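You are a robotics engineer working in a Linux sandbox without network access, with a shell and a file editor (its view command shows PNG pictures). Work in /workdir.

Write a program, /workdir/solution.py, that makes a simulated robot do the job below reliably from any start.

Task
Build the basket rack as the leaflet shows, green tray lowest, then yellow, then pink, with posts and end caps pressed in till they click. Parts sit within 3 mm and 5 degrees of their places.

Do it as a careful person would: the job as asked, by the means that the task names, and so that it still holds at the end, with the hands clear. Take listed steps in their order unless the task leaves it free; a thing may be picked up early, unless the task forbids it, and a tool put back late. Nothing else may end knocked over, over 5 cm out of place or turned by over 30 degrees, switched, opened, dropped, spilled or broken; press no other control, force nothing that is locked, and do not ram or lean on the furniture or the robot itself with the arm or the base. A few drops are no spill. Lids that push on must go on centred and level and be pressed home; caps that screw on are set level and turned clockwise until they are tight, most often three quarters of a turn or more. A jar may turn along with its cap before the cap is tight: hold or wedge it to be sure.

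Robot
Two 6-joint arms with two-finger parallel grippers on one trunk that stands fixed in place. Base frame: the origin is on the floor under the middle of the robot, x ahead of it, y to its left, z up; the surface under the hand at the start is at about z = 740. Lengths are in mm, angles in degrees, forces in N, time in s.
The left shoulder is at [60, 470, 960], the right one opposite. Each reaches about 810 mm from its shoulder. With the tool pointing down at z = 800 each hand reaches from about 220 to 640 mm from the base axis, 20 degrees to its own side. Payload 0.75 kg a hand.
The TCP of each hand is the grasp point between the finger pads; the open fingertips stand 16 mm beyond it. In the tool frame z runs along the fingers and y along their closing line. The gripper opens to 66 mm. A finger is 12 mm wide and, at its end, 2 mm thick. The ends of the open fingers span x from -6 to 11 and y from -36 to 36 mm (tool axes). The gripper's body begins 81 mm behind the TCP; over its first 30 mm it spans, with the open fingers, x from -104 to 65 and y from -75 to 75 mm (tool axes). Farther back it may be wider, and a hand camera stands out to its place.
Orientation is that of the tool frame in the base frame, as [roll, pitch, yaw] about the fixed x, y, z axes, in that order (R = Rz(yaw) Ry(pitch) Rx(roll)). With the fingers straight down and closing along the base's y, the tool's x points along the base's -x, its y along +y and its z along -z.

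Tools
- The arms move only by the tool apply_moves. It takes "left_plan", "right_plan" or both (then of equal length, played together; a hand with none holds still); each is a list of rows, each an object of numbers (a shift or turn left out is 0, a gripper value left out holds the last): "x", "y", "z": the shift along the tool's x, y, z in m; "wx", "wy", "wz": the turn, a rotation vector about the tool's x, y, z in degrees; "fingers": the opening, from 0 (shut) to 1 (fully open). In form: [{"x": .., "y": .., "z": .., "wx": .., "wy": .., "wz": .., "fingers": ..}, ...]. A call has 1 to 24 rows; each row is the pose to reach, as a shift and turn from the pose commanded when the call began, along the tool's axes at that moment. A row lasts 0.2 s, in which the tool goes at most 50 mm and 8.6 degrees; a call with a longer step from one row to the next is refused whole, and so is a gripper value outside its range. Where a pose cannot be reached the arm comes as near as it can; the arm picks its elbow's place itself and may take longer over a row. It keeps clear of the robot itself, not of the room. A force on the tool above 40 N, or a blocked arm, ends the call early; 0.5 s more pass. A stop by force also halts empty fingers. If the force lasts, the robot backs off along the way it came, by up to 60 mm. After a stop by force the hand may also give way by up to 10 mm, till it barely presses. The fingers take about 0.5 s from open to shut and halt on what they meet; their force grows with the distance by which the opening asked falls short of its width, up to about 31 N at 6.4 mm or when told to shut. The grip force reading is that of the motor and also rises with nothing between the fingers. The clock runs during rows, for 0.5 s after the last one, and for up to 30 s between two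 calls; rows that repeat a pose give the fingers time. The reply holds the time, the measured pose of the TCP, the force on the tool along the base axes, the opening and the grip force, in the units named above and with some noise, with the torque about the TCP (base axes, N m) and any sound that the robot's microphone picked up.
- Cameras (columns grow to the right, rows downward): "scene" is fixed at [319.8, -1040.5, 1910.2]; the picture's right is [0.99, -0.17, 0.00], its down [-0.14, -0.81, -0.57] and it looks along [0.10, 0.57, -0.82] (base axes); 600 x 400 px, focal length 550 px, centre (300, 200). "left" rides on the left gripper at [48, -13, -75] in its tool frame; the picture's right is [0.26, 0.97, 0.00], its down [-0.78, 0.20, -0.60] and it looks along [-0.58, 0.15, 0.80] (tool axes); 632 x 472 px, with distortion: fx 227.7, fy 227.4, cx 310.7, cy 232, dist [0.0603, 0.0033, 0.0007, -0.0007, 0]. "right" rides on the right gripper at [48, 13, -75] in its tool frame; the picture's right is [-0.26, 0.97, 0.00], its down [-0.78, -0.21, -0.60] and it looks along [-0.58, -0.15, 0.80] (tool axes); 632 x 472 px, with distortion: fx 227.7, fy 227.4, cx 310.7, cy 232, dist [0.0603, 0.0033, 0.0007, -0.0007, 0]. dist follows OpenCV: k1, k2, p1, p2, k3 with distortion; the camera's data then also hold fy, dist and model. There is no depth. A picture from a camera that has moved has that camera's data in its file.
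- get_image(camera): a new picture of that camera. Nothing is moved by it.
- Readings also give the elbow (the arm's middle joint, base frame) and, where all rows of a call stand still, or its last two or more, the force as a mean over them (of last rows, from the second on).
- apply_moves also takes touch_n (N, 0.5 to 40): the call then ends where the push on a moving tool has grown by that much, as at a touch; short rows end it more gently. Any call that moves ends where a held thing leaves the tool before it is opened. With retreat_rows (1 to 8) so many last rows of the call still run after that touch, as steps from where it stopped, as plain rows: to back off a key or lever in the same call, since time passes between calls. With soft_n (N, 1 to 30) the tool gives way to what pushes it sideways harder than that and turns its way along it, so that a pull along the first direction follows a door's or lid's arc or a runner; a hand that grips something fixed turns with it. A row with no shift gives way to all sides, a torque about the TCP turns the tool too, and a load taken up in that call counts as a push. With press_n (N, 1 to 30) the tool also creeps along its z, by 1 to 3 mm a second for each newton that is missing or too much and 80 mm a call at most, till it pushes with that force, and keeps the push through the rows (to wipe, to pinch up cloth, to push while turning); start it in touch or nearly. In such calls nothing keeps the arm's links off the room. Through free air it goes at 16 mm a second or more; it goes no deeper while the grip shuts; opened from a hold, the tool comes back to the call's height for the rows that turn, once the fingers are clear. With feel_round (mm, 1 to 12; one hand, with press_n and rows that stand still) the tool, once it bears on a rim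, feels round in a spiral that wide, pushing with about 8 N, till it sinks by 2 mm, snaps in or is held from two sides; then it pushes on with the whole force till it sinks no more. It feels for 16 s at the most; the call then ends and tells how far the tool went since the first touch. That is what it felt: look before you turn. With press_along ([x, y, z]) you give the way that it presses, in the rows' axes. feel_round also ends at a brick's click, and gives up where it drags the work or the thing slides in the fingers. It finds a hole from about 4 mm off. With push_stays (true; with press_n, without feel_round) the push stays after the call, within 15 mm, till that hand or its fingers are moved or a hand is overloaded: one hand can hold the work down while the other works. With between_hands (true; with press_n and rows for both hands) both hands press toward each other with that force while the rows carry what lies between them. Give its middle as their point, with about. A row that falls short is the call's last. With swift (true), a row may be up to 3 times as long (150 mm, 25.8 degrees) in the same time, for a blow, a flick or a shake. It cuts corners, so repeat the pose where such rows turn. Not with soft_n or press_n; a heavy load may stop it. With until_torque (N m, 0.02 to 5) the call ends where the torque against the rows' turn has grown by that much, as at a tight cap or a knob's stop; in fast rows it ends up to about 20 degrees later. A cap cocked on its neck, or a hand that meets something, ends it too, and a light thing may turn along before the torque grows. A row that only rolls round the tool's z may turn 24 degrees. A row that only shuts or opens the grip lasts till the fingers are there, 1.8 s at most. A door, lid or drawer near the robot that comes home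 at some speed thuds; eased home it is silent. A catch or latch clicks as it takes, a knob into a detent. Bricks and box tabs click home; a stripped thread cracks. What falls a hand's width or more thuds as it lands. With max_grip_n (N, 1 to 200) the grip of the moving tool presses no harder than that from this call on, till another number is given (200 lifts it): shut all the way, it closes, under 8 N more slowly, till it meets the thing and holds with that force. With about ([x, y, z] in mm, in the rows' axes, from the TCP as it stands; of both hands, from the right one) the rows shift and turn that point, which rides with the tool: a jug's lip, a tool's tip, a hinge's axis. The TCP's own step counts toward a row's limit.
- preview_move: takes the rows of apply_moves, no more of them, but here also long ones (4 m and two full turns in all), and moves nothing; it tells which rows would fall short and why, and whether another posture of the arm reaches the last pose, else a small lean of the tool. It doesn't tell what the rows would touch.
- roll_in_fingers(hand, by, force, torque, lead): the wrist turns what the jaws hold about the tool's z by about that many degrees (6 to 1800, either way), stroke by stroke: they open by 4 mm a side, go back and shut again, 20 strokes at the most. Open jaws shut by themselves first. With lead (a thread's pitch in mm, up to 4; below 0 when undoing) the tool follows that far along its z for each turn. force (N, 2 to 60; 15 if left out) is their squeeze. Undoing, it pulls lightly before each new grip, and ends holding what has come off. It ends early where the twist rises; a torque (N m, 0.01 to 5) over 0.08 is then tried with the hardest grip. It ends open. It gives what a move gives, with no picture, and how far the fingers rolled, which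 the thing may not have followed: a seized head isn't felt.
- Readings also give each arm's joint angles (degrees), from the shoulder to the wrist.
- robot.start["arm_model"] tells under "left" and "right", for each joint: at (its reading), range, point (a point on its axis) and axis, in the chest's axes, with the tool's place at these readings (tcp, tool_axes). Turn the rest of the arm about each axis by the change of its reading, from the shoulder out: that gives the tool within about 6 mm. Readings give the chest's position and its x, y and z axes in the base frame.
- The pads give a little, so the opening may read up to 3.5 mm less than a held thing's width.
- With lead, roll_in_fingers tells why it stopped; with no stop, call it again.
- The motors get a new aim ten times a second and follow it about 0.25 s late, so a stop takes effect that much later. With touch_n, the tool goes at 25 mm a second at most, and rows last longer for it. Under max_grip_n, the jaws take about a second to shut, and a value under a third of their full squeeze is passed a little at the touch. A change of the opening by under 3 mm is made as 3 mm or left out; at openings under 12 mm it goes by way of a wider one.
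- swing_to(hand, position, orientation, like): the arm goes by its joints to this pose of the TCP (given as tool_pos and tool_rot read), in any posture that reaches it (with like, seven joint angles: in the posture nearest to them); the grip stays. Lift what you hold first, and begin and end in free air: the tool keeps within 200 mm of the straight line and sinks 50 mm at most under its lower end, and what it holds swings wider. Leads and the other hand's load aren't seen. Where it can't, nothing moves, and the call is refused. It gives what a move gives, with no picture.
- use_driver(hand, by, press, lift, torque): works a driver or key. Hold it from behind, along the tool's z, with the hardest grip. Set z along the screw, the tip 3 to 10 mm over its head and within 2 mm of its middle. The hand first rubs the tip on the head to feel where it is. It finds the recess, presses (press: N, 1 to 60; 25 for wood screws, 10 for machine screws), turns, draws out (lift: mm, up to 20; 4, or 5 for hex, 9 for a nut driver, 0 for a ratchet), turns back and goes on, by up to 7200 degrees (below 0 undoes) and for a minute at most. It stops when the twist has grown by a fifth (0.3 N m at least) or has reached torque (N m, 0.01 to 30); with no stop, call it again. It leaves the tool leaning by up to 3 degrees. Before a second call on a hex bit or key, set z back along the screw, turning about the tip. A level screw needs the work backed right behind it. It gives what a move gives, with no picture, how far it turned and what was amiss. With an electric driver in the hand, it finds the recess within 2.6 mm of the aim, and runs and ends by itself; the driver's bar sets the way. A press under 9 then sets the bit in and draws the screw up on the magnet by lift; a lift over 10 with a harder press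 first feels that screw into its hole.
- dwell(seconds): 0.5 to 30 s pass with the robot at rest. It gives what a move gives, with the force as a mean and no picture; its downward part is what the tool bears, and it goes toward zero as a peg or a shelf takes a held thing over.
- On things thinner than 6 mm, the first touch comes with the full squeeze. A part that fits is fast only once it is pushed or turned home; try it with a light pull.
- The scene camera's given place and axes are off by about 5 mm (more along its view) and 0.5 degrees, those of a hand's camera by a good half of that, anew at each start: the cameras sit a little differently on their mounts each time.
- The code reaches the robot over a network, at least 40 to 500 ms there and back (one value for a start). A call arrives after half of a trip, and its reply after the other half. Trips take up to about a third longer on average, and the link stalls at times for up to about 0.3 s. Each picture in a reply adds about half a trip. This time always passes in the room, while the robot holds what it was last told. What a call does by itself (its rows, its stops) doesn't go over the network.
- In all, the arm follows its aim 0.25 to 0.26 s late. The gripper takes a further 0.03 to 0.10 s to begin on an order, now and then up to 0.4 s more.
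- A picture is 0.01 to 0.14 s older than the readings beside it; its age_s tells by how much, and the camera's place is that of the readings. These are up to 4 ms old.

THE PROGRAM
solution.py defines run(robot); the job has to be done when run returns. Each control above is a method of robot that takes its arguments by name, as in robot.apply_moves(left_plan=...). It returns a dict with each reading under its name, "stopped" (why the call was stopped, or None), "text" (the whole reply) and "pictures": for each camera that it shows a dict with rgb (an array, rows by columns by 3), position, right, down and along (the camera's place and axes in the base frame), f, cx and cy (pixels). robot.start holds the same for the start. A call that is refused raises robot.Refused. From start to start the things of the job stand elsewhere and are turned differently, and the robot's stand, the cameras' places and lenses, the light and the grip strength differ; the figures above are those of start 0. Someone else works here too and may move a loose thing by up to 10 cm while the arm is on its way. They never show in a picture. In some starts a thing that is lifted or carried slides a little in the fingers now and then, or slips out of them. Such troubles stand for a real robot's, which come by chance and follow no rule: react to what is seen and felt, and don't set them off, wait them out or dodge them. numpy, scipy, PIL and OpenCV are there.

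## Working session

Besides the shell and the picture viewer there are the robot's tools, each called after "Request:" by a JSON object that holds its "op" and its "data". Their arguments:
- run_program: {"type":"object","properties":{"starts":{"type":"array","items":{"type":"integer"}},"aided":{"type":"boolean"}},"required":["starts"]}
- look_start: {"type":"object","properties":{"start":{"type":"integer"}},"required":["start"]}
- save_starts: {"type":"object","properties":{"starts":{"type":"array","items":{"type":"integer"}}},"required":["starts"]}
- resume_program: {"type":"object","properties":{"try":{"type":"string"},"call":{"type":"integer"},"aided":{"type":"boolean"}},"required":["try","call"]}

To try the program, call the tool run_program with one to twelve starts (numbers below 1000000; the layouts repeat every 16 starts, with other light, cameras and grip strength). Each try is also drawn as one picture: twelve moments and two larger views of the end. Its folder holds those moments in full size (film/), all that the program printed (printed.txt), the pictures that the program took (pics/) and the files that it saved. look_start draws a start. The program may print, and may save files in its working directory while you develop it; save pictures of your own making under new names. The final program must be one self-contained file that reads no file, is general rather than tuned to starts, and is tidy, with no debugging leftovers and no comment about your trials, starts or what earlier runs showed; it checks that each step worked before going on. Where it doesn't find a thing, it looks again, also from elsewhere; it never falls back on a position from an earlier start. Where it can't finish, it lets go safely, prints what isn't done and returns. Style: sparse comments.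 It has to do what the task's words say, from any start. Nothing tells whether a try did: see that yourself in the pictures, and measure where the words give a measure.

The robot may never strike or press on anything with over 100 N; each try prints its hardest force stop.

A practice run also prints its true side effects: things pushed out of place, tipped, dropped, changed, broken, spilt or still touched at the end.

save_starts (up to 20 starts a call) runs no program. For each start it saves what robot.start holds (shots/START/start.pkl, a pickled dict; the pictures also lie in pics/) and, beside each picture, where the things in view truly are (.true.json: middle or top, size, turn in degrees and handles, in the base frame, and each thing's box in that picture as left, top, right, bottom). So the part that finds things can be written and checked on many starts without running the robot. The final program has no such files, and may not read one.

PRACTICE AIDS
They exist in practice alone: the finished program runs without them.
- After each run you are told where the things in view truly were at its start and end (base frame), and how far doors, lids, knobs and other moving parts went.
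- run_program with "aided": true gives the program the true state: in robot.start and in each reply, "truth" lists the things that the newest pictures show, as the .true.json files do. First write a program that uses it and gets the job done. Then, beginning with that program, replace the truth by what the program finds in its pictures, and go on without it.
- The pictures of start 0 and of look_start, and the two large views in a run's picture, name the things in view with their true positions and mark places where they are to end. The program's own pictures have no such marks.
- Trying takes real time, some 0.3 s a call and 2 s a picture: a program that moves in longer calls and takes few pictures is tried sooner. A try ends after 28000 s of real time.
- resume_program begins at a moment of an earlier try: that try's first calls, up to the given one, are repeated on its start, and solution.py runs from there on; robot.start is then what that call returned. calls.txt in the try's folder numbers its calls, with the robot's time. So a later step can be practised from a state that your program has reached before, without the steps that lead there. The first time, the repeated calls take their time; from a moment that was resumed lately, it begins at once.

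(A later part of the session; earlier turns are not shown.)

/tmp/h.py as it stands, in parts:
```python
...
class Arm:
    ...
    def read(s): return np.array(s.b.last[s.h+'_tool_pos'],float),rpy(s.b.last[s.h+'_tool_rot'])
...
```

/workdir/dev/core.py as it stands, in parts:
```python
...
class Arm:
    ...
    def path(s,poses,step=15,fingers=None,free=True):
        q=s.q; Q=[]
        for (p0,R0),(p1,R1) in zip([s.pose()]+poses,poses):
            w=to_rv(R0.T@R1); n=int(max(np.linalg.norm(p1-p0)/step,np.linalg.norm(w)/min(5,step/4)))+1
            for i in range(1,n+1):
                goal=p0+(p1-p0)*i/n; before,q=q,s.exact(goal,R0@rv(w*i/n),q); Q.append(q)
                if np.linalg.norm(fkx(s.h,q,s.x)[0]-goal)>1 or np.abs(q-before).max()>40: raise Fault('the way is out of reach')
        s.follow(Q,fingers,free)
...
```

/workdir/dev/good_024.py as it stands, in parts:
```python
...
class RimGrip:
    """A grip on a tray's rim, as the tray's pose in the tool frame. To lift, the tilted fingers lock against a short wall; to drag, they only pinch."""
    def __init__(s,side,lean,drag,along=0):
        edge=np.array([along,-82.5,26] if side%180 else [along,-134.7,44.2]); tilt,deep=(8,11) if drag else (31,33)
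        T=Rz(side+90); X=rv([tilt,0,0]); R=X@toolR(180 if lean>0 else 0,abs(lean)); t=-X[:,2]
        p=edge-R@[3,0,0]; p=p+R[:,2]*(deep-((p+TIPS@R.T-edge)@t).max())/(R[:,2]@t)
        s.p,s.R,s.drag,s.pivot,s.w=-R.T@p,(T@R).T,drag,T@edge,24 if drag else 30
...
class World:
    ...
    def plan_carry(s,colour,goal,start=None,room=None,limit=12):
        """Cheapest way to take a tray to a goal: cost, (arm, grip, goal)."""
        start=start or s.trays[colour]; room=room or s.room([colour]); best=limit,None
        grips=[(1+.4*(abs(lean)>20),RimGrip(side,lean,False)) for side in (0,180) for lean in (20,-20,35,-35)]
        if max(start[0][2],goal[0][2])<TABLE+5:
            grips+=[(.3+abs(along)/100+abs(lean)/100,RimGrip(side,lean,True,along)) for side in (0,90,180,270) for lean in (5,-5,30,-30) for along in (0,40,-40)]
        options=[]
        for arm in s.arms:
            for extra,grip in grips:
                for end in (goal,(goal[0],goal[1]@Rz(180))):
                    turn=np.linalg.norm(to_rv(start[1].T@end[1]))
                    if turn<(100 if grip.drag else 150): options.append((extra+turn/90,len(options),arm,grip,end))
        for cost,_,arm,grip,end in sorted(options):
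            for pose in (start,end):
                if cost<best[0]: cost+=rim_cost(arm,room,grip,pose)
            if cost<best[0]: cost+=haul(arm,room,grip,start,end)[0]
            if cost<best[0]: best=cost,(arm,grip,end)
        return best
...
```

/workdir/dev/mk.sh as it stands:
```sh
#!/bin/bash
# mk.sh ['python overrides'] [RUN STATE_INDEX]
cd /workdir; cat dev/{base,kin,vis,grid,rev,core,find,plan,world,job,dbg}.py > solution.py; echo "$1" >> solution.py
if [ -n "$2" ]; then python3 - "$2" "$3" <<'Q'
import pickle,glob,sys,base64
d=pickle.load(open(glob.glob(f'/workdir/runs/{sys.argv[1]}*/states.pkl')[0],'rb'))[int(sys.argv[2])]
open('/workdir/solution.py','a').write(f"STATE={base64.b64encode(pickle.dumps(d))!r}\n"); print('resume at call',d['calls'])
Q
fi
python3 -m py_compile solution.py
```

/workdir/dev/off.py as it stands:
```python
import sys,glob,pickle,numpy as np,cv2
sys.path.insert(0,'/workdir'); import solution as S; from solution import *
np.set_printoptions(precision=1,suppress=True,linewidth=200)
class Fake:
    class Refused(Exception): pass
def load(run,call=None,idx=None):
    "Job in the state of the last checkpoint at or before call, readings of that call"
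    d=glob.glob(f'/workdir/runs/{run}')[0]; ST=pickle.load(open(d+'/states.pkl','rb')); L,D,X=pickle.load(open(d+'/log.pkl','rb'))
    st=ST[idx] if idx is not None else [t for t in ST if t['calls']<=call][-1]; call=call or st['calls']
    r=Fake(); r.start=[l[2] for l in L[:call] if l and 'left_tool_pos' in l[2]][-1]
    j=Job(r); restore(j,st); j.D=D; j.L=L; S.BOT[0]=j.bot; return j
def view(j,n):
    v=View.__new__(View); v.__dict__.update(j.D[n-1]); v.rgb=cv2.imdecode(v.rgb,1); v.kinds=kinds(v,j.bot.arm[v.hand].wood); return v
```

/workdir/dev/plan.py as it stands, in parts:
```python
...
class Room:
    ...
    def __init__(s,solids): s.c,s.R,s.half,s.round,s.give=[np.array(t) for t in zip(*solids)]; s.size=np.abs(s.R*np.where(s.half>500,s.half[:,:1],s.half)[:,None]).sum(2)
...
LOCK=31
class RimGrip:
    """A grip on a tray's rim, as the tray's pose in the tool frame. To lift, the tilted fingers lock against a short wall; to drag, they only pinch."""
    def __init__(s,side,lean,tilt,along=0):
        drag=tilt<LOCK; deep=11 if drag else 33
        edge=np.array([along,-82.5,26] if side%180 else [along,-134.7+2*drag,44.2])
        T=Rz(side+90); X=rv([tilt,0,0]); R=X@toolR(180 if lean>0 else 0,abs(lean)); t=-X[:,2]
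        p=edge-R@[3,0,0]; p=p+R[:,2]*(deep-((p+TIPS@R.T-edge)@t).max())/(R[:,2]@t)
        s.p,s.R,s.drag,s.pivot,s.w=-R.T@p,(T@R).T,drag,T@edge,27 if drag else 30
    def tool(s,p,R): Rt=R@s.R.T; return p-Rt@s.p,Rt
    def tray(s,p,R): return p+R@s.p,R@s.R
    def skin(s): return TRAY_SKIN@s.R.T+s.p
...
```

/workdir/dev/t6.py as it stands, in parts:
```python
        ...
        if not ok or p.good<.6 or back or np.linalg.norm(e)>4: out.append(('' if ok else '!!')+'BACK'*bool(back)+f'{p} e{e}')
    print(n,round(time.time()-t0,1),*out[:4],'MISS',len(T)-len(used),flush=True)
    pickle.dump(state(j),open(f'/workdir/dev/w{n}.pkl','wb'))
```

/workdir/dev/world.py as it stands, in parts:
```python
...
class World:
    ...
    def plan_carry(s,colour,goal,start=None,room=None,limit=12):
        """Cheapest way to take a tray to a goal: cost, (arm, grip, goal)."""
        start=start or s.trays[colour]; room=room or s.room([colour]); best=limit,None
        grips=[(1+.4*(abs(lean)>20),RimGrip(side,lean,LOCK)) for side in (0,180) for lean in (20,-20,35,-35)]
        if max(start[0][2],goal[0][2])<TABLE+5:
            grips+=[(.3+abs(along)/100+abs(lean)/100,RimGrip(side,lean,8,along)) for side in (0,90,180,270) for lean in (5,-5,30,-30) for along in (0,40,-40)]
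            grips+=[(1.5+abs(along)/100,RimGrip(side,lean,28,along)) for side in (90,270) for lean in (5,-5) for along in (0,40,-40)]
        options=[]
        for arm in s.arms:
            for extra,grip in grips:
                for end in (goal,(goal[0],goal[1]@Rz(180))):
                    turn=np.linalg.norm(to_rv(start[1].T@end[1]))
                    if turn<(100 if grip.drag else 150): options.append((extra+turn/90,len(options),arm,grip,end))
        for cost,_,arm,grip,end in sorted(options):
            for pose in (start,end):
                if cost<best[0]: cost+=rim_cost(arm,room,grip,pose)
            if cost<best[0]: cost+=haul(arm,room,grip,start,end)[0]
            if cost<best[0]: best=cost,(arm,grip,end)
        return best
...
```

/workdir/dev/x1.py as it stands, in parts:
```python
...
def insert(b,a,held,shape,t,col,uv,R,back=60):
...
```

View /workdir/v/a.png

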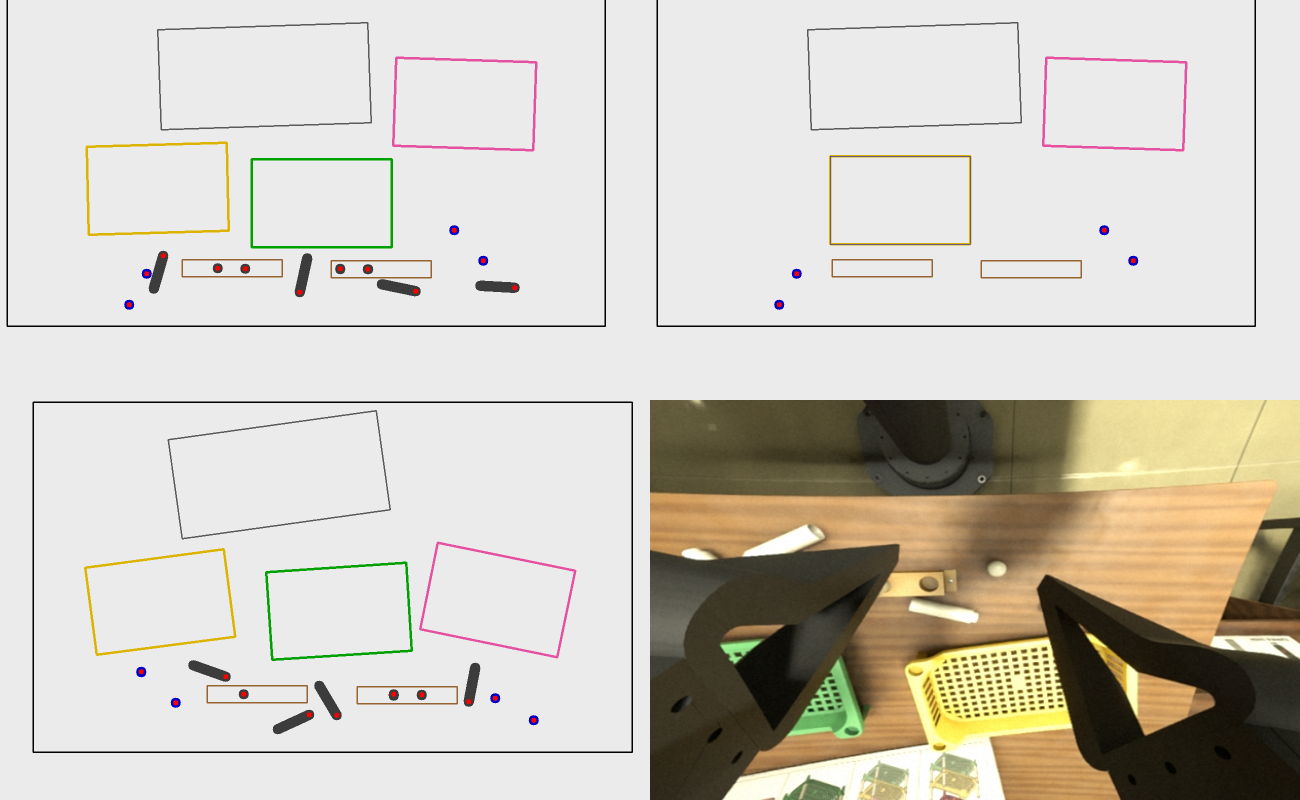

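```bash
cd /workdir && python3 - <<'E'
import sys; sys.path.insert(0,'dev'); from ed import *
if 'tilt,along=0' not in open('dev/plan.py').read():
    sub('plan',"    def __init__(s,side,lean,drag,along=0):\n","    def __init__(s,side,lean,tilt,along=0):\n        drag=tilt<LOCK; deep=11 if drag else 33\n")
    sub('plan',"; tilt,deep=(8,11) if drag else (31,33)","")
    sub('plan',"class RimGrip:","LOCK=31\nclass RimGrip:")
    sub('world',"RimGrip(side,lean,False)","RimGrip(side,lean,LOCK)")
    sub('world',"RimGrip(side,lean,True,along)) for side in (0,90,180,270) for lean in (5,-5,30,-30) for along in (0,40,-40)]","RimGrip(side,lean,8,along)) for side in (0,90,180,270) for lean in (5,-5,30,-30) for along in (0,40,-40)]\n            grips+=[(1.5+abs(along)/100,RimGrip(side,lean,28,along)) for side in (90,270) for lean in (5,-5) for along in (0,40,-40)]")
E
dev/mk.sh 'MAXF=6'; export OMP_NUM_THREADS=1; python3 dev/t5.py 13 9; sed -i 's/^    print(n,round(time.time()-t0,1),/    print(n,[l for l in S.LOG if " cal " in l][-1][4:32],/' dev/t6.py; python3 dev/t6.py 15 3 12 | cut -c1-60
```

```text
13 OK 14 YlD>622,305 Gr>600,0 rL60 lp45 RrL112[2](425,-296>428,-630) rL60 lp45 Yl>600,0 rp55 lL68[3] rp45 rL90f PrD>672,-428 Pr>600,0 rc55 lc55 rc45 lc45
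9 OK 5 YlD>583,279 GrD>570,-20 lp45 rL90[-1]:3.0 lp45 rp45 Yl>570,-20 lL60 rp45 rL68 rL60 PrD>613,-428 Pr>570,-20 lc55 rc45 lc45 rc45
15 cal 29 [2. 2.2 2.3 2.7] [578 post[ 410 -343  786][-0.01, 
3 cal 28 [0.6 0.7 0.8 1.5] [58 cap[ 528 -650  751][0.0, 0.0,
12 cal 24 [0.9 1.1 1.1 1.4] [53 post[ 317 -125  750][0.21, 0
```

```bash
cd /workdir; ls; ls dev; wc -l dev/{base,kin,vis,grid,rev,core,find,plan,world,job,dbg}.py solution.py; cat dev/mk.sh; cat dev/sum.sh; tail -5 solution.py; free -m
```

```text
__pycache__
dev
pics
runs
shots
solution.py
start0
v
all.py
base.py
cal0.py
caldata.py
core.py
core_old.py
core_old2.py
dbg.py
e1.py
e10.py
e11.py
e12.py
e2.py
e3.py
e4.py
e5.py
e6.py
e7.py
e8.py
e9.py
ed.py
find.py
fitlag.py
good_024.py
grid.py
job.py
job_old.py
kin.py
lib0.py
mk.sh
mkworld.py
mont.py
mv.py
off.py
plan.py
pv.py
rev.py
sum.sh
t1.py
t2.py
t3.py
t4.py
t5.py
t5.sh
t6.py
vis.py
w0.pkl
w1.pkl
w10.pkl
w11.pkl
w12.pkl
w13.pkl
w14.pkl
w15.pkl
w2.pkl
w3.pkl
w4.pkl
w5.pkl
w6.pkl
w7.pkl
w8.pkl
w9.pkl
world.py
worlds.pkl
x1.py
x2.py
    12 dev/base.py
    34 dev/kin.py
    22 dev/vis.py
   102 dev/grid.py
    61 dev/rev.py
   153 dev/core.py
   129 dev/find.py
   198 dev/plan.py
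   185 dev/world.py
   352 dev/job.py
    48 dev/dbg.py
  1297 solution.py
  2593 total
#!/bin/bash
# mk.sh ['python overrides'] [RUN STATE_INDEX]
cd /workdir; cat dev/{base,kin,vis,grid,rev,core,find,plan,world,job,dbg}.py > solution.py; echo "$1" >> solution.py
if [ -n "$2" ]; then python3 - "$2" "$3" <<'Q'
import pickle,glob,sys,base64
d=pickle.load(open(glob.glob(f'/workdir/runs/{sys.argv[1]}*/states.pkl')[0],'rb'))[int(sys.argv[2])]
open('/workdir/solution.py','a').write(f"STATE={base64.b64encode(pickle.dumps(d))!r}\n"); print('resume at call',d['calls'])
Q
fi
python3 -m py_compile solution.py
#!/bin/bash
# sum.sh RUN : short digest of notes
for d in /workdir/runs/$1*; do echo "# $(basename $d)"; grep -E "==|FAULT|END|TEXT|stands|touch|poor" $d/notes.txt | grep -v "heard: snap" | sed -E "s/\{'lean': ([0-9]+), 'flip': ([0-9]), 'along': ([0-9.]+).*\}/L\1 f\2 a\3/; s/\.[0-9]+//g" | cut -c1-${2:-90}; done
    except Done: pass
    finally:
        note('END seated',len(job.seated),'top',job.top,'faults',NF[0],'t',job.bot.last['time_s'],'cpu',round(time.process_time()))
        open('notes.txt','w').write('\n'.join(LOG)+'\n'); pickle.dump(STATES,open('states.pkl','wb')); pickle.dump(MOVES,open('moves.pkl','wb')); job.bot.save()
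MAXF=6
               total        used        free      shared  buff/cache   available
Mem:            3984         348        3508          13         352        3636
Swap:              0           0           0
```

Request:
{"op": "run_program", "data": {"starts": [1,3,4,6,8]}}

```text
start 1: the program ran to its end; ended at 847 s after 523 calls; force stops 0; side effects: none; picture: runs/026_start1/film.png
truly, at the start (base frame, mm): basket tray middle [542.0, -198.0, 762.0], turned -93.0 degrees; basket tray middle [611.0, 129.0, 762.0], turned -73.0 degrees; basket tray middle [511.0, -537.0, 762.0], turned -90.0 degrees; rack post middle [350.0, 87.0, 751.0], turned 87.0 degrees; rack post middle [362.0, -33.0, 786.0], turned -90.0 degrees; rack post middle [362.0, -88.0, 786.0], turned -90.0 degrees; rack post middle [353.0, -201.0, 750.0], turned -114.0 degrees; rack post middle [350.0, -233.0, 750.0], turned 86.0 degrees; rack post middle [362.0, -333.0, 786.0], turned -90.0 degrees; rack post middle [362.0, -388.0, 786.0], turned -90.0 degrees; rack post middle [362.0, -443.0, 786.0], turned -90.0 degrees; end cap middle [448.0, 115.0, 750.0], turned -87.0 degrees; end cap middle [457.0, 69.0, 750.0], turned -102.0 degrees; end cap middle [299.0, -371.0, 750.0], turned 66.0 degrees; end cap middle [365.0, -593.0, 750.0], turned 103.0 degrees; leaflet middle [786.0, -278.0, 873.0], turned -99.0 degrees
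truly, at the end (base frame, mm): basket tray middle [513.0, -103.0, 762.0], turned -90.0 degrees; basket tray middle [513.0, -103.0, 872.0], turned -90.0 degrees; basket tray middle [514.0, -103.0, 982.0], turned -90.0 degrees; rack post middle [588.0, 23.0, 930.0], turned -28.0 degrees; rack post middle [440.0, 24.0, 820.0], turned 14.0 degrees; rack post middle [439.0, -229.0, 930.0], turned 160.0 degrees; rack post middle [586.0, -230.0, 930.0], turned -41.0 degrees; rack post middle [440.0, 23.0, 930.0], turned 161.0 degrees; rack post middle [438.0, -229.0, 820.0], turned -130.0 degrees; rack post middle [586.0, -230.0, 820.0], turned -125.0 degrees; end cap middle [588.0, 23.0, 1008.0], turned -162.0 degrees; end cap middle [441.0, 24.0, 1008.0], turned 4.0 degrees; end cap middle [439.0, -228.0, 1009.0], turned 157.0 degrees; end cap middle [587.0, -229.0, 1008.0], turned 27.0 degrees
264/64 FAULT out of reach
276/68 FAULT out of reach
287/71 FAULT out of reach
299/75 FAULT out of reach
523/123 END seated 12 top 2 faults 4 t 847.2 cpu 39

start 3: the program ran to its end; ended at 963 s after 618 calls; force stops 0; side effects: rk cap on the floor; picture: runs/026_start3/film.png
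truly, at the start (base frame, mm): basket tray middle [577.0, -162.0, 762.0], turned -89.0 degrees; basket tray middle [703.0, 163.0, 762.0], turned -100.0 degrees; basket tray middle [577.0, -464.0, 762.0], turned -88.0 degrees; rack post middle [412.0, 72.0, 786.0], turned -90.0 degrees; rack post middle [412.0, 17.0, 786.0], turned -90.0 degrees; rack post middle [370.0, -75.0, 751.0], turned 71.0 degrees; rack post middle [414.0, -154.0, 751.0], turned -110.0 degrees; rack post middle [461.0, -189.0, 751.0], turned 68.0 degrees; rack post middle [412.0, -283.0, 786.0], turned -90.0 degrees; rack post middle [412.0, -338.0, 786.0], turned -90.0 degrees; rack post middle [347.0, -376.0, 751.0], turned 108.0 degrees; end cap middle [413.0, 175.0, 750.0], turned -111.0 degrees; end cap middle [385.0, 125.0, 750.0], turned 23.0 degrees; end cap middle [515.0, -657.0, 750.0], turned -62.0 degrees; end cap middle [332.0, -593.0, 750.0], turned 164.0 degrees; leaflet middle [806.0, -248.0, 873.0], turned -97.0 degrees
truly, at the end (base frame, mm): basket tray middle [584.0, -9.0, 762.0], turned -87.0 degrees; basket tray middle [584.0, -8.0, 872.0], turned -87.0 degrees; basket tray middle [583.0, -7.0, 982.0], turned -87.0 degrees; rack post middle [504.0, 114.0, 820.0], turned -81.0 degrees; rack post middle [651.0, 122.0, 930.0], turned 91.0 degrees; rack post middle [504.0, 115.0, 930.0], turned 74.0 degrees; rack post middle [516.0, -137.0, 930.0], turned -91.0 degrees; rack post middle [663.0, -130.0, 930.0], turned 160.0 degrees; rack post middle [516.0, -138.0, 820.0], turned -174.0 degrees; end cap middle [651.0, 122.0, 1008.0], turned 140.0 degrees; end cap middle [516.0, -137.0, 1008.0], turned -66.0 degrees; end cap middle [291.0, -970.0, 11.0], turned -36.0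 degrees; end cap middle [663.0, -130.0, 1008.0], turned 112.0 degrees
306/72 FAULT stopped in row 6 (right hand): the held thing left the tool; the commanded pose is now the measured one
453/109 FAULT stopped in row 4 (right hand): the held thing left the tool; the commanded pose is now the measured one
618/161 END seated 11 top 2 faults 2 t 963.1 cpu 39

start 4: the program ran to its end; ended at 850 s after 493 calls; force stops 0; side effects: rk post is still touched; picture: runs/026_start4/film.png
truly, at the start (base frame, mm): basket tray middle [610.0, -161.0, 762.0], turned -85.0 degrees; basket tray middle [617.0, 178.0, 762.0], turned -82.0 degrees; basket tray middle [631.0, -549.0, 762.0], turned 95.0 degrees; rack post middle [483.0, 65.0, 751.0], turned 89.0 degrees; rack post middle [412.0, 18.0, 786.0], turned -90.0 degrees; rack post middle [412.0, -37.0, 786.0], turned -90.0 degrees; rack post middle [468.0, -182.0, 751.0], turned -93.0 degrees; rack post middle [415.0, -139.0, 750.0], turned -106.0 degrees; rack post middle [359.0, -248.0, 751.0], turned 65.0 degrees; rack post middle [412.0, -337.0, 786.0], turned -90.0 degrees; rack post middle [445.0, -463.0, 751.0], turned 27.0 degrees; end cap middle [370.0, 142.0, 750.0], turned -80.0 degrees; end cap middle [438.0, 147.0, 750.0], turned -99.0 degrees; end cap middle [452.0, -575.0, 750.0], turned -51.0 degrees; end cap middle [374.0, -619.0, 750.0], turned -81.0 degrees
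truly, at the end (base frame, mm): basket tray middle [598.0, -24.0, 762.0], turned -94.0 degrees; basket tray middle [598.0, -24.0, 872.0], turned -94.0 degrees; basket tray middle [631.0, -549.0, 762.0], turned 95.0 degrees; rack post middle [534.0, 107.0, 820.0], turned -178.0 degrees; rack post middle [516.0, -145.0, 820.0], turned -10.0 degrees; rack post middle [513.0, -144.0, 947.0], turned 172.0 degrees; rack post middle [533.0, 107.0, 930.0], turned -67.0 degrees; rack post middle [681.0, 96.0, 930.0], turned 95.0 degrees; rack post middle [663.0, -156.0, 820.0], turned 18.0 degrees; rack post middle [662.0, -156.0, 930.0], turned -171.0 degrees; end cap middle [370.0, 142.0, 750.0], turned -80.0 degrees; end cap middle [438.0, 147.0, 750.0], turned -99.0 degrees; end cap middle [452.0, -575.0, 750.0], turned -51.0 degrees; end cap middle [374.0, -619.0, 750.0], turned -81.0 degrees; leaflet middle [837.0, -160.0, 873.0], turned -91.0 degrees
118/34 FAULT the part is not where it was
138/39 FAULT the fingers did not reach the part
235/60 FAULT the part does not enter the socket
466/112 FAULT the socket is not where it was
479/117 FAULT the socket is not where it was
493/122 FAULT the socket is not where it was
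493/122 END seated 7 top 1 faults 6 t 849.4 cpu 47

start 6: the program ran to its end; ended at 759 s after 503 calls; force stops 0; side effects: none; picture: runs/026_start6/film.png
truly, at the start (base frame, mm): basket tray middle [580.0, -165.0, 762.0], turned -88.0 degrees; basket tray middle [568.0, 170.0, 762.0], turned -87.0 degrees; basket tray middle [599.0, -487.0, 762.0], turned -95.0 degrees; rack post middle [360.0, 156.0, 751.0], turned -144.0 degrees; rack post middle [412.0, 17.0, 786.0], turned -90.0 degrees; rack post middle [412.0, -38.0, 786.0], turned -90.0 degrees; rack post middle [403.0, -137.0, 750.0], turned -103.0 degrees; rack post middle [452.0, -213.0, 751.0], turned 92.0 degrees; rack post middle [412.0, -283.0, 786.0], turned -90.0 degrees; rack post middle [412.0, -338.0, 786.0], turned -90.0 degrees; rack post middle [460.0, -517.0, 751.0], turned 72.0 degrees; end cap middle [435.0, 260.0, 750.0], turned -91.0 degrees; end cap middle [447.0, 146.0, 750.0], turned -99.0 degrees; end cap middle [337.0, -333.0, 750.0], turned -175.0 degrees; end cap middle [392.0, -574.0, 750.0], turned -48.0 degrees
truly, at the end (base frame, mm): basket tray middle [563.0, -23.0, 762.0], turned -90.0 degrees; basket tray middle [563.0, -24.0, 872.0], turned -90.0 degrees; basket tray middle [562.0, -24.0, 982.0], turned -90.0 degrees; rack post middle [637.0, 103.0, 930.0], turned 179.0 degrees; rack post middle [637.0, -150.0, 930.0], turned -98.0 degrees; rack post middle [490.0, -150.0, 820.0], turned -99.0 degrees; rack post middle [637.0, -149.0, 820.0], turned -120.0 degrees; rack post middle [489.0, 103.0, 930.0], turned -151.0 degrees; end cap middle [636.0, 103.0, 1008.0], turned -21.0 degrees; end cap middle [488.0, 103.0, 1008.0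], turned 6.0 degrees; end cap middle [636.0, -150.0, 1008.0], turned -93.0 degrees
503/114 END seated 12 top 2 faults 0 t 759.3 cpu 31

start 8: the program ran to its end; ended at 595 s after 383 calls; force stops 0; side effects: none; picture: runs/026_start8/film.png
truly, at the start (base frame, mm): basket tray middle [591.0, -147.0, 762.0], turned -87.0 degrees; basket tray middle [562.0, 181.0, 762.0], turned -97.0 degrees; basket tray middle [584.0, -500.0, 762.0], turned -88.0 degrees; rack post middle [356.0, 114.0, 751.0], turned -70.0 degrees; rack post middle [412.0, 17.0, 786.0], turned -90.0 degrees; rack post middle [412.0, -38.0, 786.0], turned -90.0 degrees; rack post middle [417.0, -182.0, 751.0], turned 81.0 degrees; rack post middle [466.0, -253.0, 751.0], turned -92.0 degrees; rack post middle [412.0, -283.0, 786.0], turned -90.0 degrees; rack post middle [412.0, -338.0, 786.0], turned -90.0 degrees; rack post middle [380.0, -450.0, 750.0], turned -123.0 degrees; end cap middle [331.0, 203.0, 750.0], turned -105.0 degrees; end cap middle [426.0, 176.0, 750.0], turned 114.0 degrees; end cap middle [416.0, -491.0, 750.0], turned -107.0 degrees; end cap middle [458.0, -588.0, 750.0], turned 52.0 degrees
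truly, at the end (base frame, mm): basket tray middle [551.0, -16.0, 762.0], turned -87.0 degrees; basket tray middle [550.0, -15.0, 872.0], turned -87.0 degrees; basket tray middle [550.0, -15.0, 982.0], turned -87.0 degrees; rack post middle [617.0, 115.0, 930.0], turned 170.0 degrees; rack post middle [618.0, 114.0, 820.0], turned -150.0 degrees; rack post middle [470.0, 107.0, 930.0], turned -60.0 degrees; rack post middle [483.0, -145.0, 930.0], turned -69.0 degrees; rack post middle [484.0, -146.0, 820.0], turned 35.0 degrees; rack post middle [631.0, -138.0, 820.0], turned -120.0 degrees; rack post middle [631.0, -137.0, 930.0], turned -33.0 degrees; end cap middle [416.0, -492.0, 750.0], turned -107.0 degrees; end cap middle [458.0, -588.0, 750.0], turned 52.0 degrees
373/98 FAULT no place to see the rack from
375/98 FAULT no place to see the rack from
377/98 FAULT no place to see the rack from
379/98 FAULT no place to see the rack from
381/98 FAULT no place to see the rack from
383/98 FAULT no place to see the rack from
383/98 END seated 8 top 1 faults 6 t 594.6 cpu 29
```

```bash
cd /workdir; cat dev/base.py dev/kin.py dev/vis.py dev/core.py
```

```text
import numpy as np, cv2, pickle, time
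from scipy.spatial.transform import Rotation as Rot

def rpy(a): return Rot.from_euler('xyz', a, degrees=True).as_matrix()
def to_rpy(R): return Rot.from_matrix(R).as_euler('xyz', degrees=True)
def rv(v): return Rot.from_rotvec(np.asarray(v,float), degrees=True).as_matrix()
def to_rv(R): return Rot.from_matrix(R).as_rotvec(degrees=True)
def unit(v): v=np.asarray(v,float); return v/np.linalg.norm(v)
DOWN=np.diag([-1.,1,-1])
def toolR(az, lean=0, roll=0):
    return rv([0,0,az])@rv([0,-lean,0])@DOWN@rv([0,0,roll])


SH={'left':np.array([60.,470,960]),'right':np.array([60.,-470,960])}
SG={'left':np.array([-1.,1,1,-1,1,-1]),'right':np.ones(6)}
L1,A1,L2,L3=np.hypot(300,60),np.degrees(np.arctan2(60,300)),300.,200.
LO=np.array([-175,-104,2,-175,-105,-175.]); HI=np.array([175,70,178,175,126,175.])
def Rz(a):
    c,s=np.cos(np.radians(a)),np.sin(np.radians(a)); return np.array([[c,-s,0],[s,c,0],[0,0,1]])
def Ry(a):
    c,s=np.cos(np.radians(a)),np.sin(np.radians(a)); return np.array([[c,0,s],[0,1,0],[-s,0,c]])
def joints(r,h):
    q=np.array(r[h+'_joint angles'],float)[[0,1,3,4,5,6]]; return q*SG[h]
def fk(h,q):
    A=Rz(q[0]); e=SH[h]+A@Ry(q[1]+A1)[:,2]*L1; B=A@Ry(q[1]+q[2]); w=e+B[:,2]*L2
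    R=B@Rz(q[3])@Ry(q[4])@Rz(q[5]); return w+R[:,2]*L3,R
def ik(h,p,R,near=None):
    w=np.asarray(p,float)-R[:,2]*L3-SH[h]; d=np.linalg.norm(w)
    if d>L1+L2-1e-6: return None
    a=np.degrees(np.arctan2(w[1],w[0])); th=np.degrees(np.arctan2(np.hypot(w[0],w[1]),w[2]))
    al=np.degrees(np.arccos((L1**2+d*d-L2**2)/(2*L1*d))); be=np.degrees(np.arccos((L2**2+d*d-L1**2)/(2*L2*d)))
    s=th-al-A1; e=th+be-s
    M=(Rz(a)@Ry(s+e)).T@R
    p5=np.degrees(np.arccos(np.clip(M[2,2],-1,1))); r4=np.degrees(np.arctan2(M[1,2],M[0,2])); r6=np.degrees(np.arctan2(M[2,1],-M[2,0]))
    wrap=lambda x:(x+180)%360-180
    S=[np.array([a,s,e,r4,p5,r6]),np.array([a,s,e,wrap(r4+180),-p5,wrap(r6+180)])]
    if near is None: return S[0]
    return min(S,key=lambda q:np.abs(q-near).sum())
def like(h,q):
    q=q*SG[h]; return [float(x) for x in [q[0],q[1],0,q[2],q[3],q[4],q[5]]]
CAMP={'left':np.array([48.,-13,-75]),'right':np.array([48.,13,-75])}
def cam_of(p): return np.array(p['position'],float),np.column_stack([p['right'],p['down'],p['along']])
def jac(h,q):
    A=Rz(q[0]); e=SH[h]+A@Ry(q[1]+A1)[:,2]*L1; B=A@Ry(q[1]+q[2]); w=e+B[:,2]*L2; C=B@Rz(q[3]); R=C@Ry(q[4])@Rz(q[5]); p=w+R[:,2]*L3
    ax=np.array([[0,0,1.],A[:,1],A[:,1],B[:,2],C[:,1],R[:,2]]); o=np.array([SH[h],SH[h],e,w,w,w])
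    return np.vstack([np.cross(ax,p-o).T/1000,ax.T])

class View:
    def __init__(s,pic):
        s.rgb=np.asarray(pic['rgb']); s.h,s.w=s.rgb.shape[:2]
        s.K=np.array([[pic['f'],0,pic['cx']],[0,pic.get('fy',pic['f']),pic['cy']],[0,0,1.]])
        s.dist=np.array(pic.get('dist',np.zeros(5)),float)
        s.p,R=cam_of(pic); u,_,v=np.linalg.svd(R); s.R=u@v
    def rays(s,px):
        n=cv2.undistortPointsIter(np.asarray(px,float).reshape(-1,1,2)+OFF,s.K,s.dist,None,None,(3,30,1e-9)).reshape(-1,2)
        return np.column_stack([n,np.ones(len(n))])
    def pix(s,c):
        c=np.asarray(c,float); z=np.maximum(c[...,2],1e-3); x=np.clip(c[...,0]/z,-3,3); y=np.clip(c[...,1]/z,-3,3); r=x*x+y*y
        k1,k2,p1,p2,k3=s.dist; g=1+r*(k1+r*(k2+r*k3))
        return np.stack([s.K[0,0]*(x*g+2*p1*x*y+p2*(r+2*x*x))+s.K[0,2]-OFF, s.K[1,1]*(y*g+p1*(r+2*y*y)+2*p2*x*y)+s.K[1,2]-OFF],-1)
    def proj(s,P): return s.pix((np.asarray(P,float)-s.p)@s.R)
    def onplane(s,px,z):
        d=s.rays(px)@s.R.T; return s.p+d*((z-s.p[2])/d[:,2])[:,None]
OFF=0.5
def rect(v,x0,x1,y0,y1,z,k=4,pose=None):
    X,Y=np.meshgrid(np.arange(x0,x1,1/k),np.arange(y1,y0,-1/k)); P=np.stack([X,Y,0*X+z],-1)
    u=(v.proj(P) if pose is None else v.pix(P@pose[1].T+pose[0])).astype(np.float32)
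    return cv2.remap(v.rgb,u[...,0],u[...,1],cv2.INTER_CUBIC)

MOUNT={'right':(np.array([48.,13,-74]),rv([-25.68,-33.37,100.8])),'left':(np.array([48.2,-12.8,-74.6]),rv([-31.16,-23.98,72.47]))}
PRIOR=np.array([1.5,.7,.7,3,3,2, 2.5,2.5,2.5, .3,.3,.3, 6,6,3, .3,.3, 1.5,1, .1,.1])
STIFF=np.array([210,210,220,60,70,40.]); UP=np.array([0,0,1.]); TABLE=740.; REACH=596
class Fault(Exception): pass
def grav(q):
    s,c=np.sin(np.radians([q[1]+A1,q[1]+q[2],q[3],q[4]])),np.cos(np.radians([q[1]+A1,q[1]+q[2],q[3],q[4]]))
    t=.63*(s[1]*c[3]+c[1]*c[2]*s[3]); e=3.76*s[1]+t
    return np.array([0,6.47*s[0]+e,e,-.63*s[1]*s[2]*s[3],.63*(s[1]*c[2]*c[3]+c[1]*s[3]),0])
def fkx(h,q,x):
    g=grav(q); q=q+x[:6]; q[1:3]+=x[19:21]*(g[1:3]-[8,3.5])
    A=rv([x[15],x[16],0])@Rz(q[0]); e=SH[h]+x[12:15]+A@Ry(q[1]+A1)[:,2]*(L1+x[17]); B=A@Ry(q[1]+q[2]); w=e+B[:,2]*(L2+x[18])
    R=B@Rz(q[3])@Ry(q[4])@Rz(q[5]); return w+R[:,2]*L3,R
def within(q,m=3): return bool((q>LO+m).all() and (q<HI-m).all())
def strain(q):
    """Cost of a posture that is near the end of the reach, a straight wrist or a joint's end."""
    span=np.sqrt(L1**2+L2**2+2*L1*L2*np.cos(np.radians(q[2]-A1))); up=lambda x,a,b:min(1,max(0,(x-a)/(b-a)))
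    return 3*up(span,555,596)**2+3*up(q[4],38,11)**2+up(abs(q[3]),80,170)+up(abs(q[5]),120,170)+up(q[2],120,155)
PLAY=np.array([.07,.07,.15,.2,.2,.25])
def joint_step(h,q,dp,dR,damping=1e-5):
    A=jac(h,q)*np.array([1,1,1,.2,.2,.2])[:,None]
    return np.linalg.solve(A.T@A+damping*np.eye(6),A.T@np.r_[np.degrees(dp/1000),.2*to_rv(dR)])
class Arm:
    def __init__(s,bot,h):
        s.b=bot; s.h=h; s.x=np.zeros(len(PRIOR)); s.wood=None; s.bias=np.zeros(6); s.gain=.3; s.mishaps=[]; s.qc=s.q-s.sag(s.q)[0]
    @property
    def q(s):
        """The joints' readings, refined by the finer reading of the tool's pose."""
        r=s.b.last; q=joints(r,s.h); p,R=fk(s.h,q)
        return q+joint_step(s.h,q,r[s.h+'_tool_pos']-p,rpy(r[s.h+'_tool_rot'])@R.T,1e-3)
    @property
    def force(s): return np.array(s.b.last[s.h+'_force'])
    @property
    def width(s): return s.b.last[s.h+'_gripper_width']
    def correct(s,p,R,q,x=None):
        p0,R0=fk(s.h,q); p1,R1=fkx(s.h,q,s.x if x is None else x); return p+p1-p0,R1@R0.T@R
    def regret(s,p,R):
        """Cost of a pose like those at which something has gone wrong."""
        return sum(1.5*(np.trace(R.T@Rf)>2.75)+.4 for pf,Rf in s.mishaps if np.linalg.norm(p-pf)<35)
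    def pose(s): return fkx(s.h,s.q,s.x)
    def eye(s,x=None):
        x=s.x if x is None else x; CP,CR=MOUNT[s.h]; return CP+x[6:9],rv(x[9:12])@CR
    def place(s,v,x=None):
        CP,CR=MOUNT[s.h]; Rt=v.R0@CR.T; p,R=s.correct(v.p0-Rt@CP,Rt,v.q,x); pc,Rc=s.eye(x)
        v.tool=p,R; v.p,v.R=p+R@pc,R@Rc
    def look(s):
        v=View(s.b.call('get_image',camera=s.h)['pictures'][s.h]); v.p0,v.R0,v.q,v.hand,v.width=v.p,v.R,s.q,s.h,s.width
        s.place(v); s.b.keep(v)
        if s.wood is not None: v.kinds=kinds(v,s.wood)
        return v
    def sag(s,q):
        g=grav(q); return g*[0,.16,.135,.8,.6,0],np.array([.2,.098*abs(g[1])+.02,.42,.22,.04,.33])
    def solve(s,p,R):
        """Joint readings for a true pose, to about 2 mm, or None where the arm works badly."""
        p=p-s.x[12:15]; w=p-R[:,2]*L3-SH[s.h]
        if not 200**2<w@w<REACH**2: return None
        q=ik(s.h,p,R)-s.x[:6]
        if within(q,6) and q[2]<155 and min(q[4],q[4]+s.x[4])>11 and q[4]<(100 if abs(q[5])>110 else 118): return q
    def trace(s,poses,step=15):
        """Joint readings along straight lines through the poses."""
        Q=[s.solve(*poses[0])]
        for (p0,R0),(p1,R1) in zip(poses,poses[1:]):
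            w=to_rv(R0.T@R1); n=int(max(np.linalg.norm(p1-p0)/step,np.linalg.norm(w)*3/step))+1
            for i in range(1,n+1):
                q=s.solve(p0+(p1-p0)*i/n,R0@rv(w*i/n))
                if q is None or Q[-1] is None or np.abs(q-Q[-1]).max()>25: return None
                Q.append(q)
        return Q
    def exact(s,p,R,q,n=4):
        for _ in range(n):
            p1,R1=fkx(s.h,q,s.x); q=q+joint_step(s.h,q,p-p1,R@R1.T)
        return q
    def send(s,qs,fingers=None,**kw):
        h=s.h; fine=[]; q0=s.qc
        for q in qs:
            step=np.abs([jac(h,q0+(q-q0)*t)@(q-q0) for t in (0,.25,.5,.75,1)]).reshape(5,2,3)
            n=int(max(np.abs(q-q0).max()/10,*np.linalg.norm(step,axis=2).max(0)/[2.3,7.5]))+1
            fine+=[q0+(q-q0)*(i+1)/n for i in range(n)]; q0=q
        if not all(within(q,0) for q in fine): raise Fault('a joint would pass its end')
        for k in range(0,len(fine),24):
            p0,R0=fk(h,s.qc); rows=[]
            for q in fine[k:k+24]:
                p,R=fk(h,q); row=dict(zip(('x','y','z','wx','wy','wz'),map(float,np.r_[R0.T@(p-p0)/1000,to_rv(R0.T@R)])))
                if fingers is not None: row['fingers']=float(fingers)
                rows.append(row)
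            r=s.b.call('apply_moves',**{h+'_plan':rows},**kw); s.qc=q
            if r['stopped'] or 'out of reach' in r['text']:
                s.resync(); raise Fault(r['stopped'] or 'out of reach')
        return r
    def resync(s):
        s.qc=s.q
        try: s.swing(s.q)
        except Fault: pass
    def swing(s,q):
        qc=q-s.sag(q)[0]; p,R=fk(s.h,qc)
        r=s.b.call('swing_to',hand=s.h,position=p.tolist(),orientation=to_rpy(R).tolist(),like=like(s.h,qc)); s.qc=qc
        if r['stopped']: s.qc=s.q; raise Fault(r['stopped'])
    def follow(s,Q,fingers=None,free=True):
        """Takes the joints along Q, making up for their sag and friction; in free air it learns from what is left."""
        anchor=s.q; aims=[]
        for q in Q:
            anchor=np.clip(anchor,q-PLAY,q+PLAY); sag,friction=s.sag(q); aims.append(q-sag-s.bias+friction*(q-anchor)/PLAY)
        s.send(aims+aims[-1:],fingers)
        if free: s.bias=np.clip(s.bias+s.gain*np.clip(s.q-Q[-1],-.7,.7),-1,1); s.gain=max(.2,s.gain/(1+s.gain))
    def path(s,poses,step=15,fingers=None,free=True):
        q=s.q; Q=[]
        for (p0,R0),(p1,R1) in zip([s.pose()]+poses,poses):
            w=to_rv(R0.T@R1); n=int(max(np.linalg.norm(p1-p0)/step,np.linalg.norm(w)/min(5,step/4)))+1
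            for i in range(1,n+1):
                goal=p0+(p1-p0)*i/n; before,q=q,s.exact(goal,R0@rv(w*i/n),q); Q.append(q)
                if np.linalg.norm(fkx(s.h,q,s.x)[0]-goal)>1 or np.abs(q-before).max()>40: raise Fault('the way is out of reach')
        s.follow(Q,fingers,free)
    def line(s,p,R=None,step=15,fingers=None,free=True): s.path([(p,s.pose()[1] if R is None else R)],step,fingers,free)
    def nominal(s,q): p,R=fk(s.h,q+s.x[:6]); return p+s.x[12:15],R
    def servo(s,p,R,tol=1.2,n=4,step=15,fingers=None):
        for i in range(n):
            s.line(p,R,step,fingers); e=s.pose()[0]-p
            if (np.abs(e)<tol).all(): break
        return e
    def grip(s,mm): s.follow([s.q]*2,min(1,mm/66),False)
class Bot:
    def __init__(s,robot):
        s.r=robot; s.last=robot.start; s.log=[]; s.views=[]; s.snaps=0
        s.arm={h:Arm(s,h) for h in ('left','right')}
    def call(s,name,**kw):
        try: r=getattr(s.r,name)(**kw)
        except s.r.Refused as why: raise Fault(f'refused: {why}')
        if 'left_tool_pos' in r:
            s.last=r
            for l in r['text'].split('\n'):
                if not l.startswith(('left','right','chest','time_s','stops so')): note('  TEXT',l[:110])
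                if l.startswith('heard'): s.snaps+=l.count('snap')
        if 'truth' in r: s.truth=r['truth']
        s.log.append((name,kw,{k:v for k,v in r.items() if k!='pictures'})); return r
    def calibrate(s,obs,trays):
        """obs: (view, tray number, camera place and axes in that tray's frame)."""
        n=len(PRIOR); arms=list(s.arm.values()); x=np.r_[arms[0].x,arms[1].x,np.ravel(trays)]; w=np.ones(len(obs))
        def misfit(x):
            for v in {id(o[0]):o[0] for o in obs}.values():
                i=arms.index(s.arm[v.hand]); arms[i].place(v,x[i*n:i*n+n])
            E=[]
            for v,k,pc,Rc in obs:
                t=x[2*n+3*k:][:3]; T=Rz(t[2]); E.append(np.r_[v.p-T@pc-[t[0],t[1],TABLE],4*to_rv(v.R@(T@Rc).T)])
            return np.array(E)
        P=np.diag(np.r_[.3/PRIOR,.3/PRIOR,np.full(3*len(trays),1e-3)]); x0=np.r_[np.zeros(2*n),np.ravel(trays)]
        for scale in (40,10,3,1.2):
            E=misfit(x); J=np.stack([(misfit(x+.01*e)-E)/.01 for e in np.eye(len(x))],-1); dx=0*x
            for _ in range(6):
                w=1/(1+(np.linalg.norm(E+J@dx,axis=1)/scale)**2)
                A=np.vstack([(J*w[:,None,None]).reshape(-1,len(x)),P]); dx=-np.linalg.lstsq(A,np.r_[(E*w[:,None]).ravel(),P@(x-x0)],rcond=None)[0]
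            x=x+dx
        arms[0].x,arms[1].x=x[:n],x[n:2*n]
        return x[2*n:].reshape(-1,3),np.linalg.norm(misfit(x),axis=1)
```

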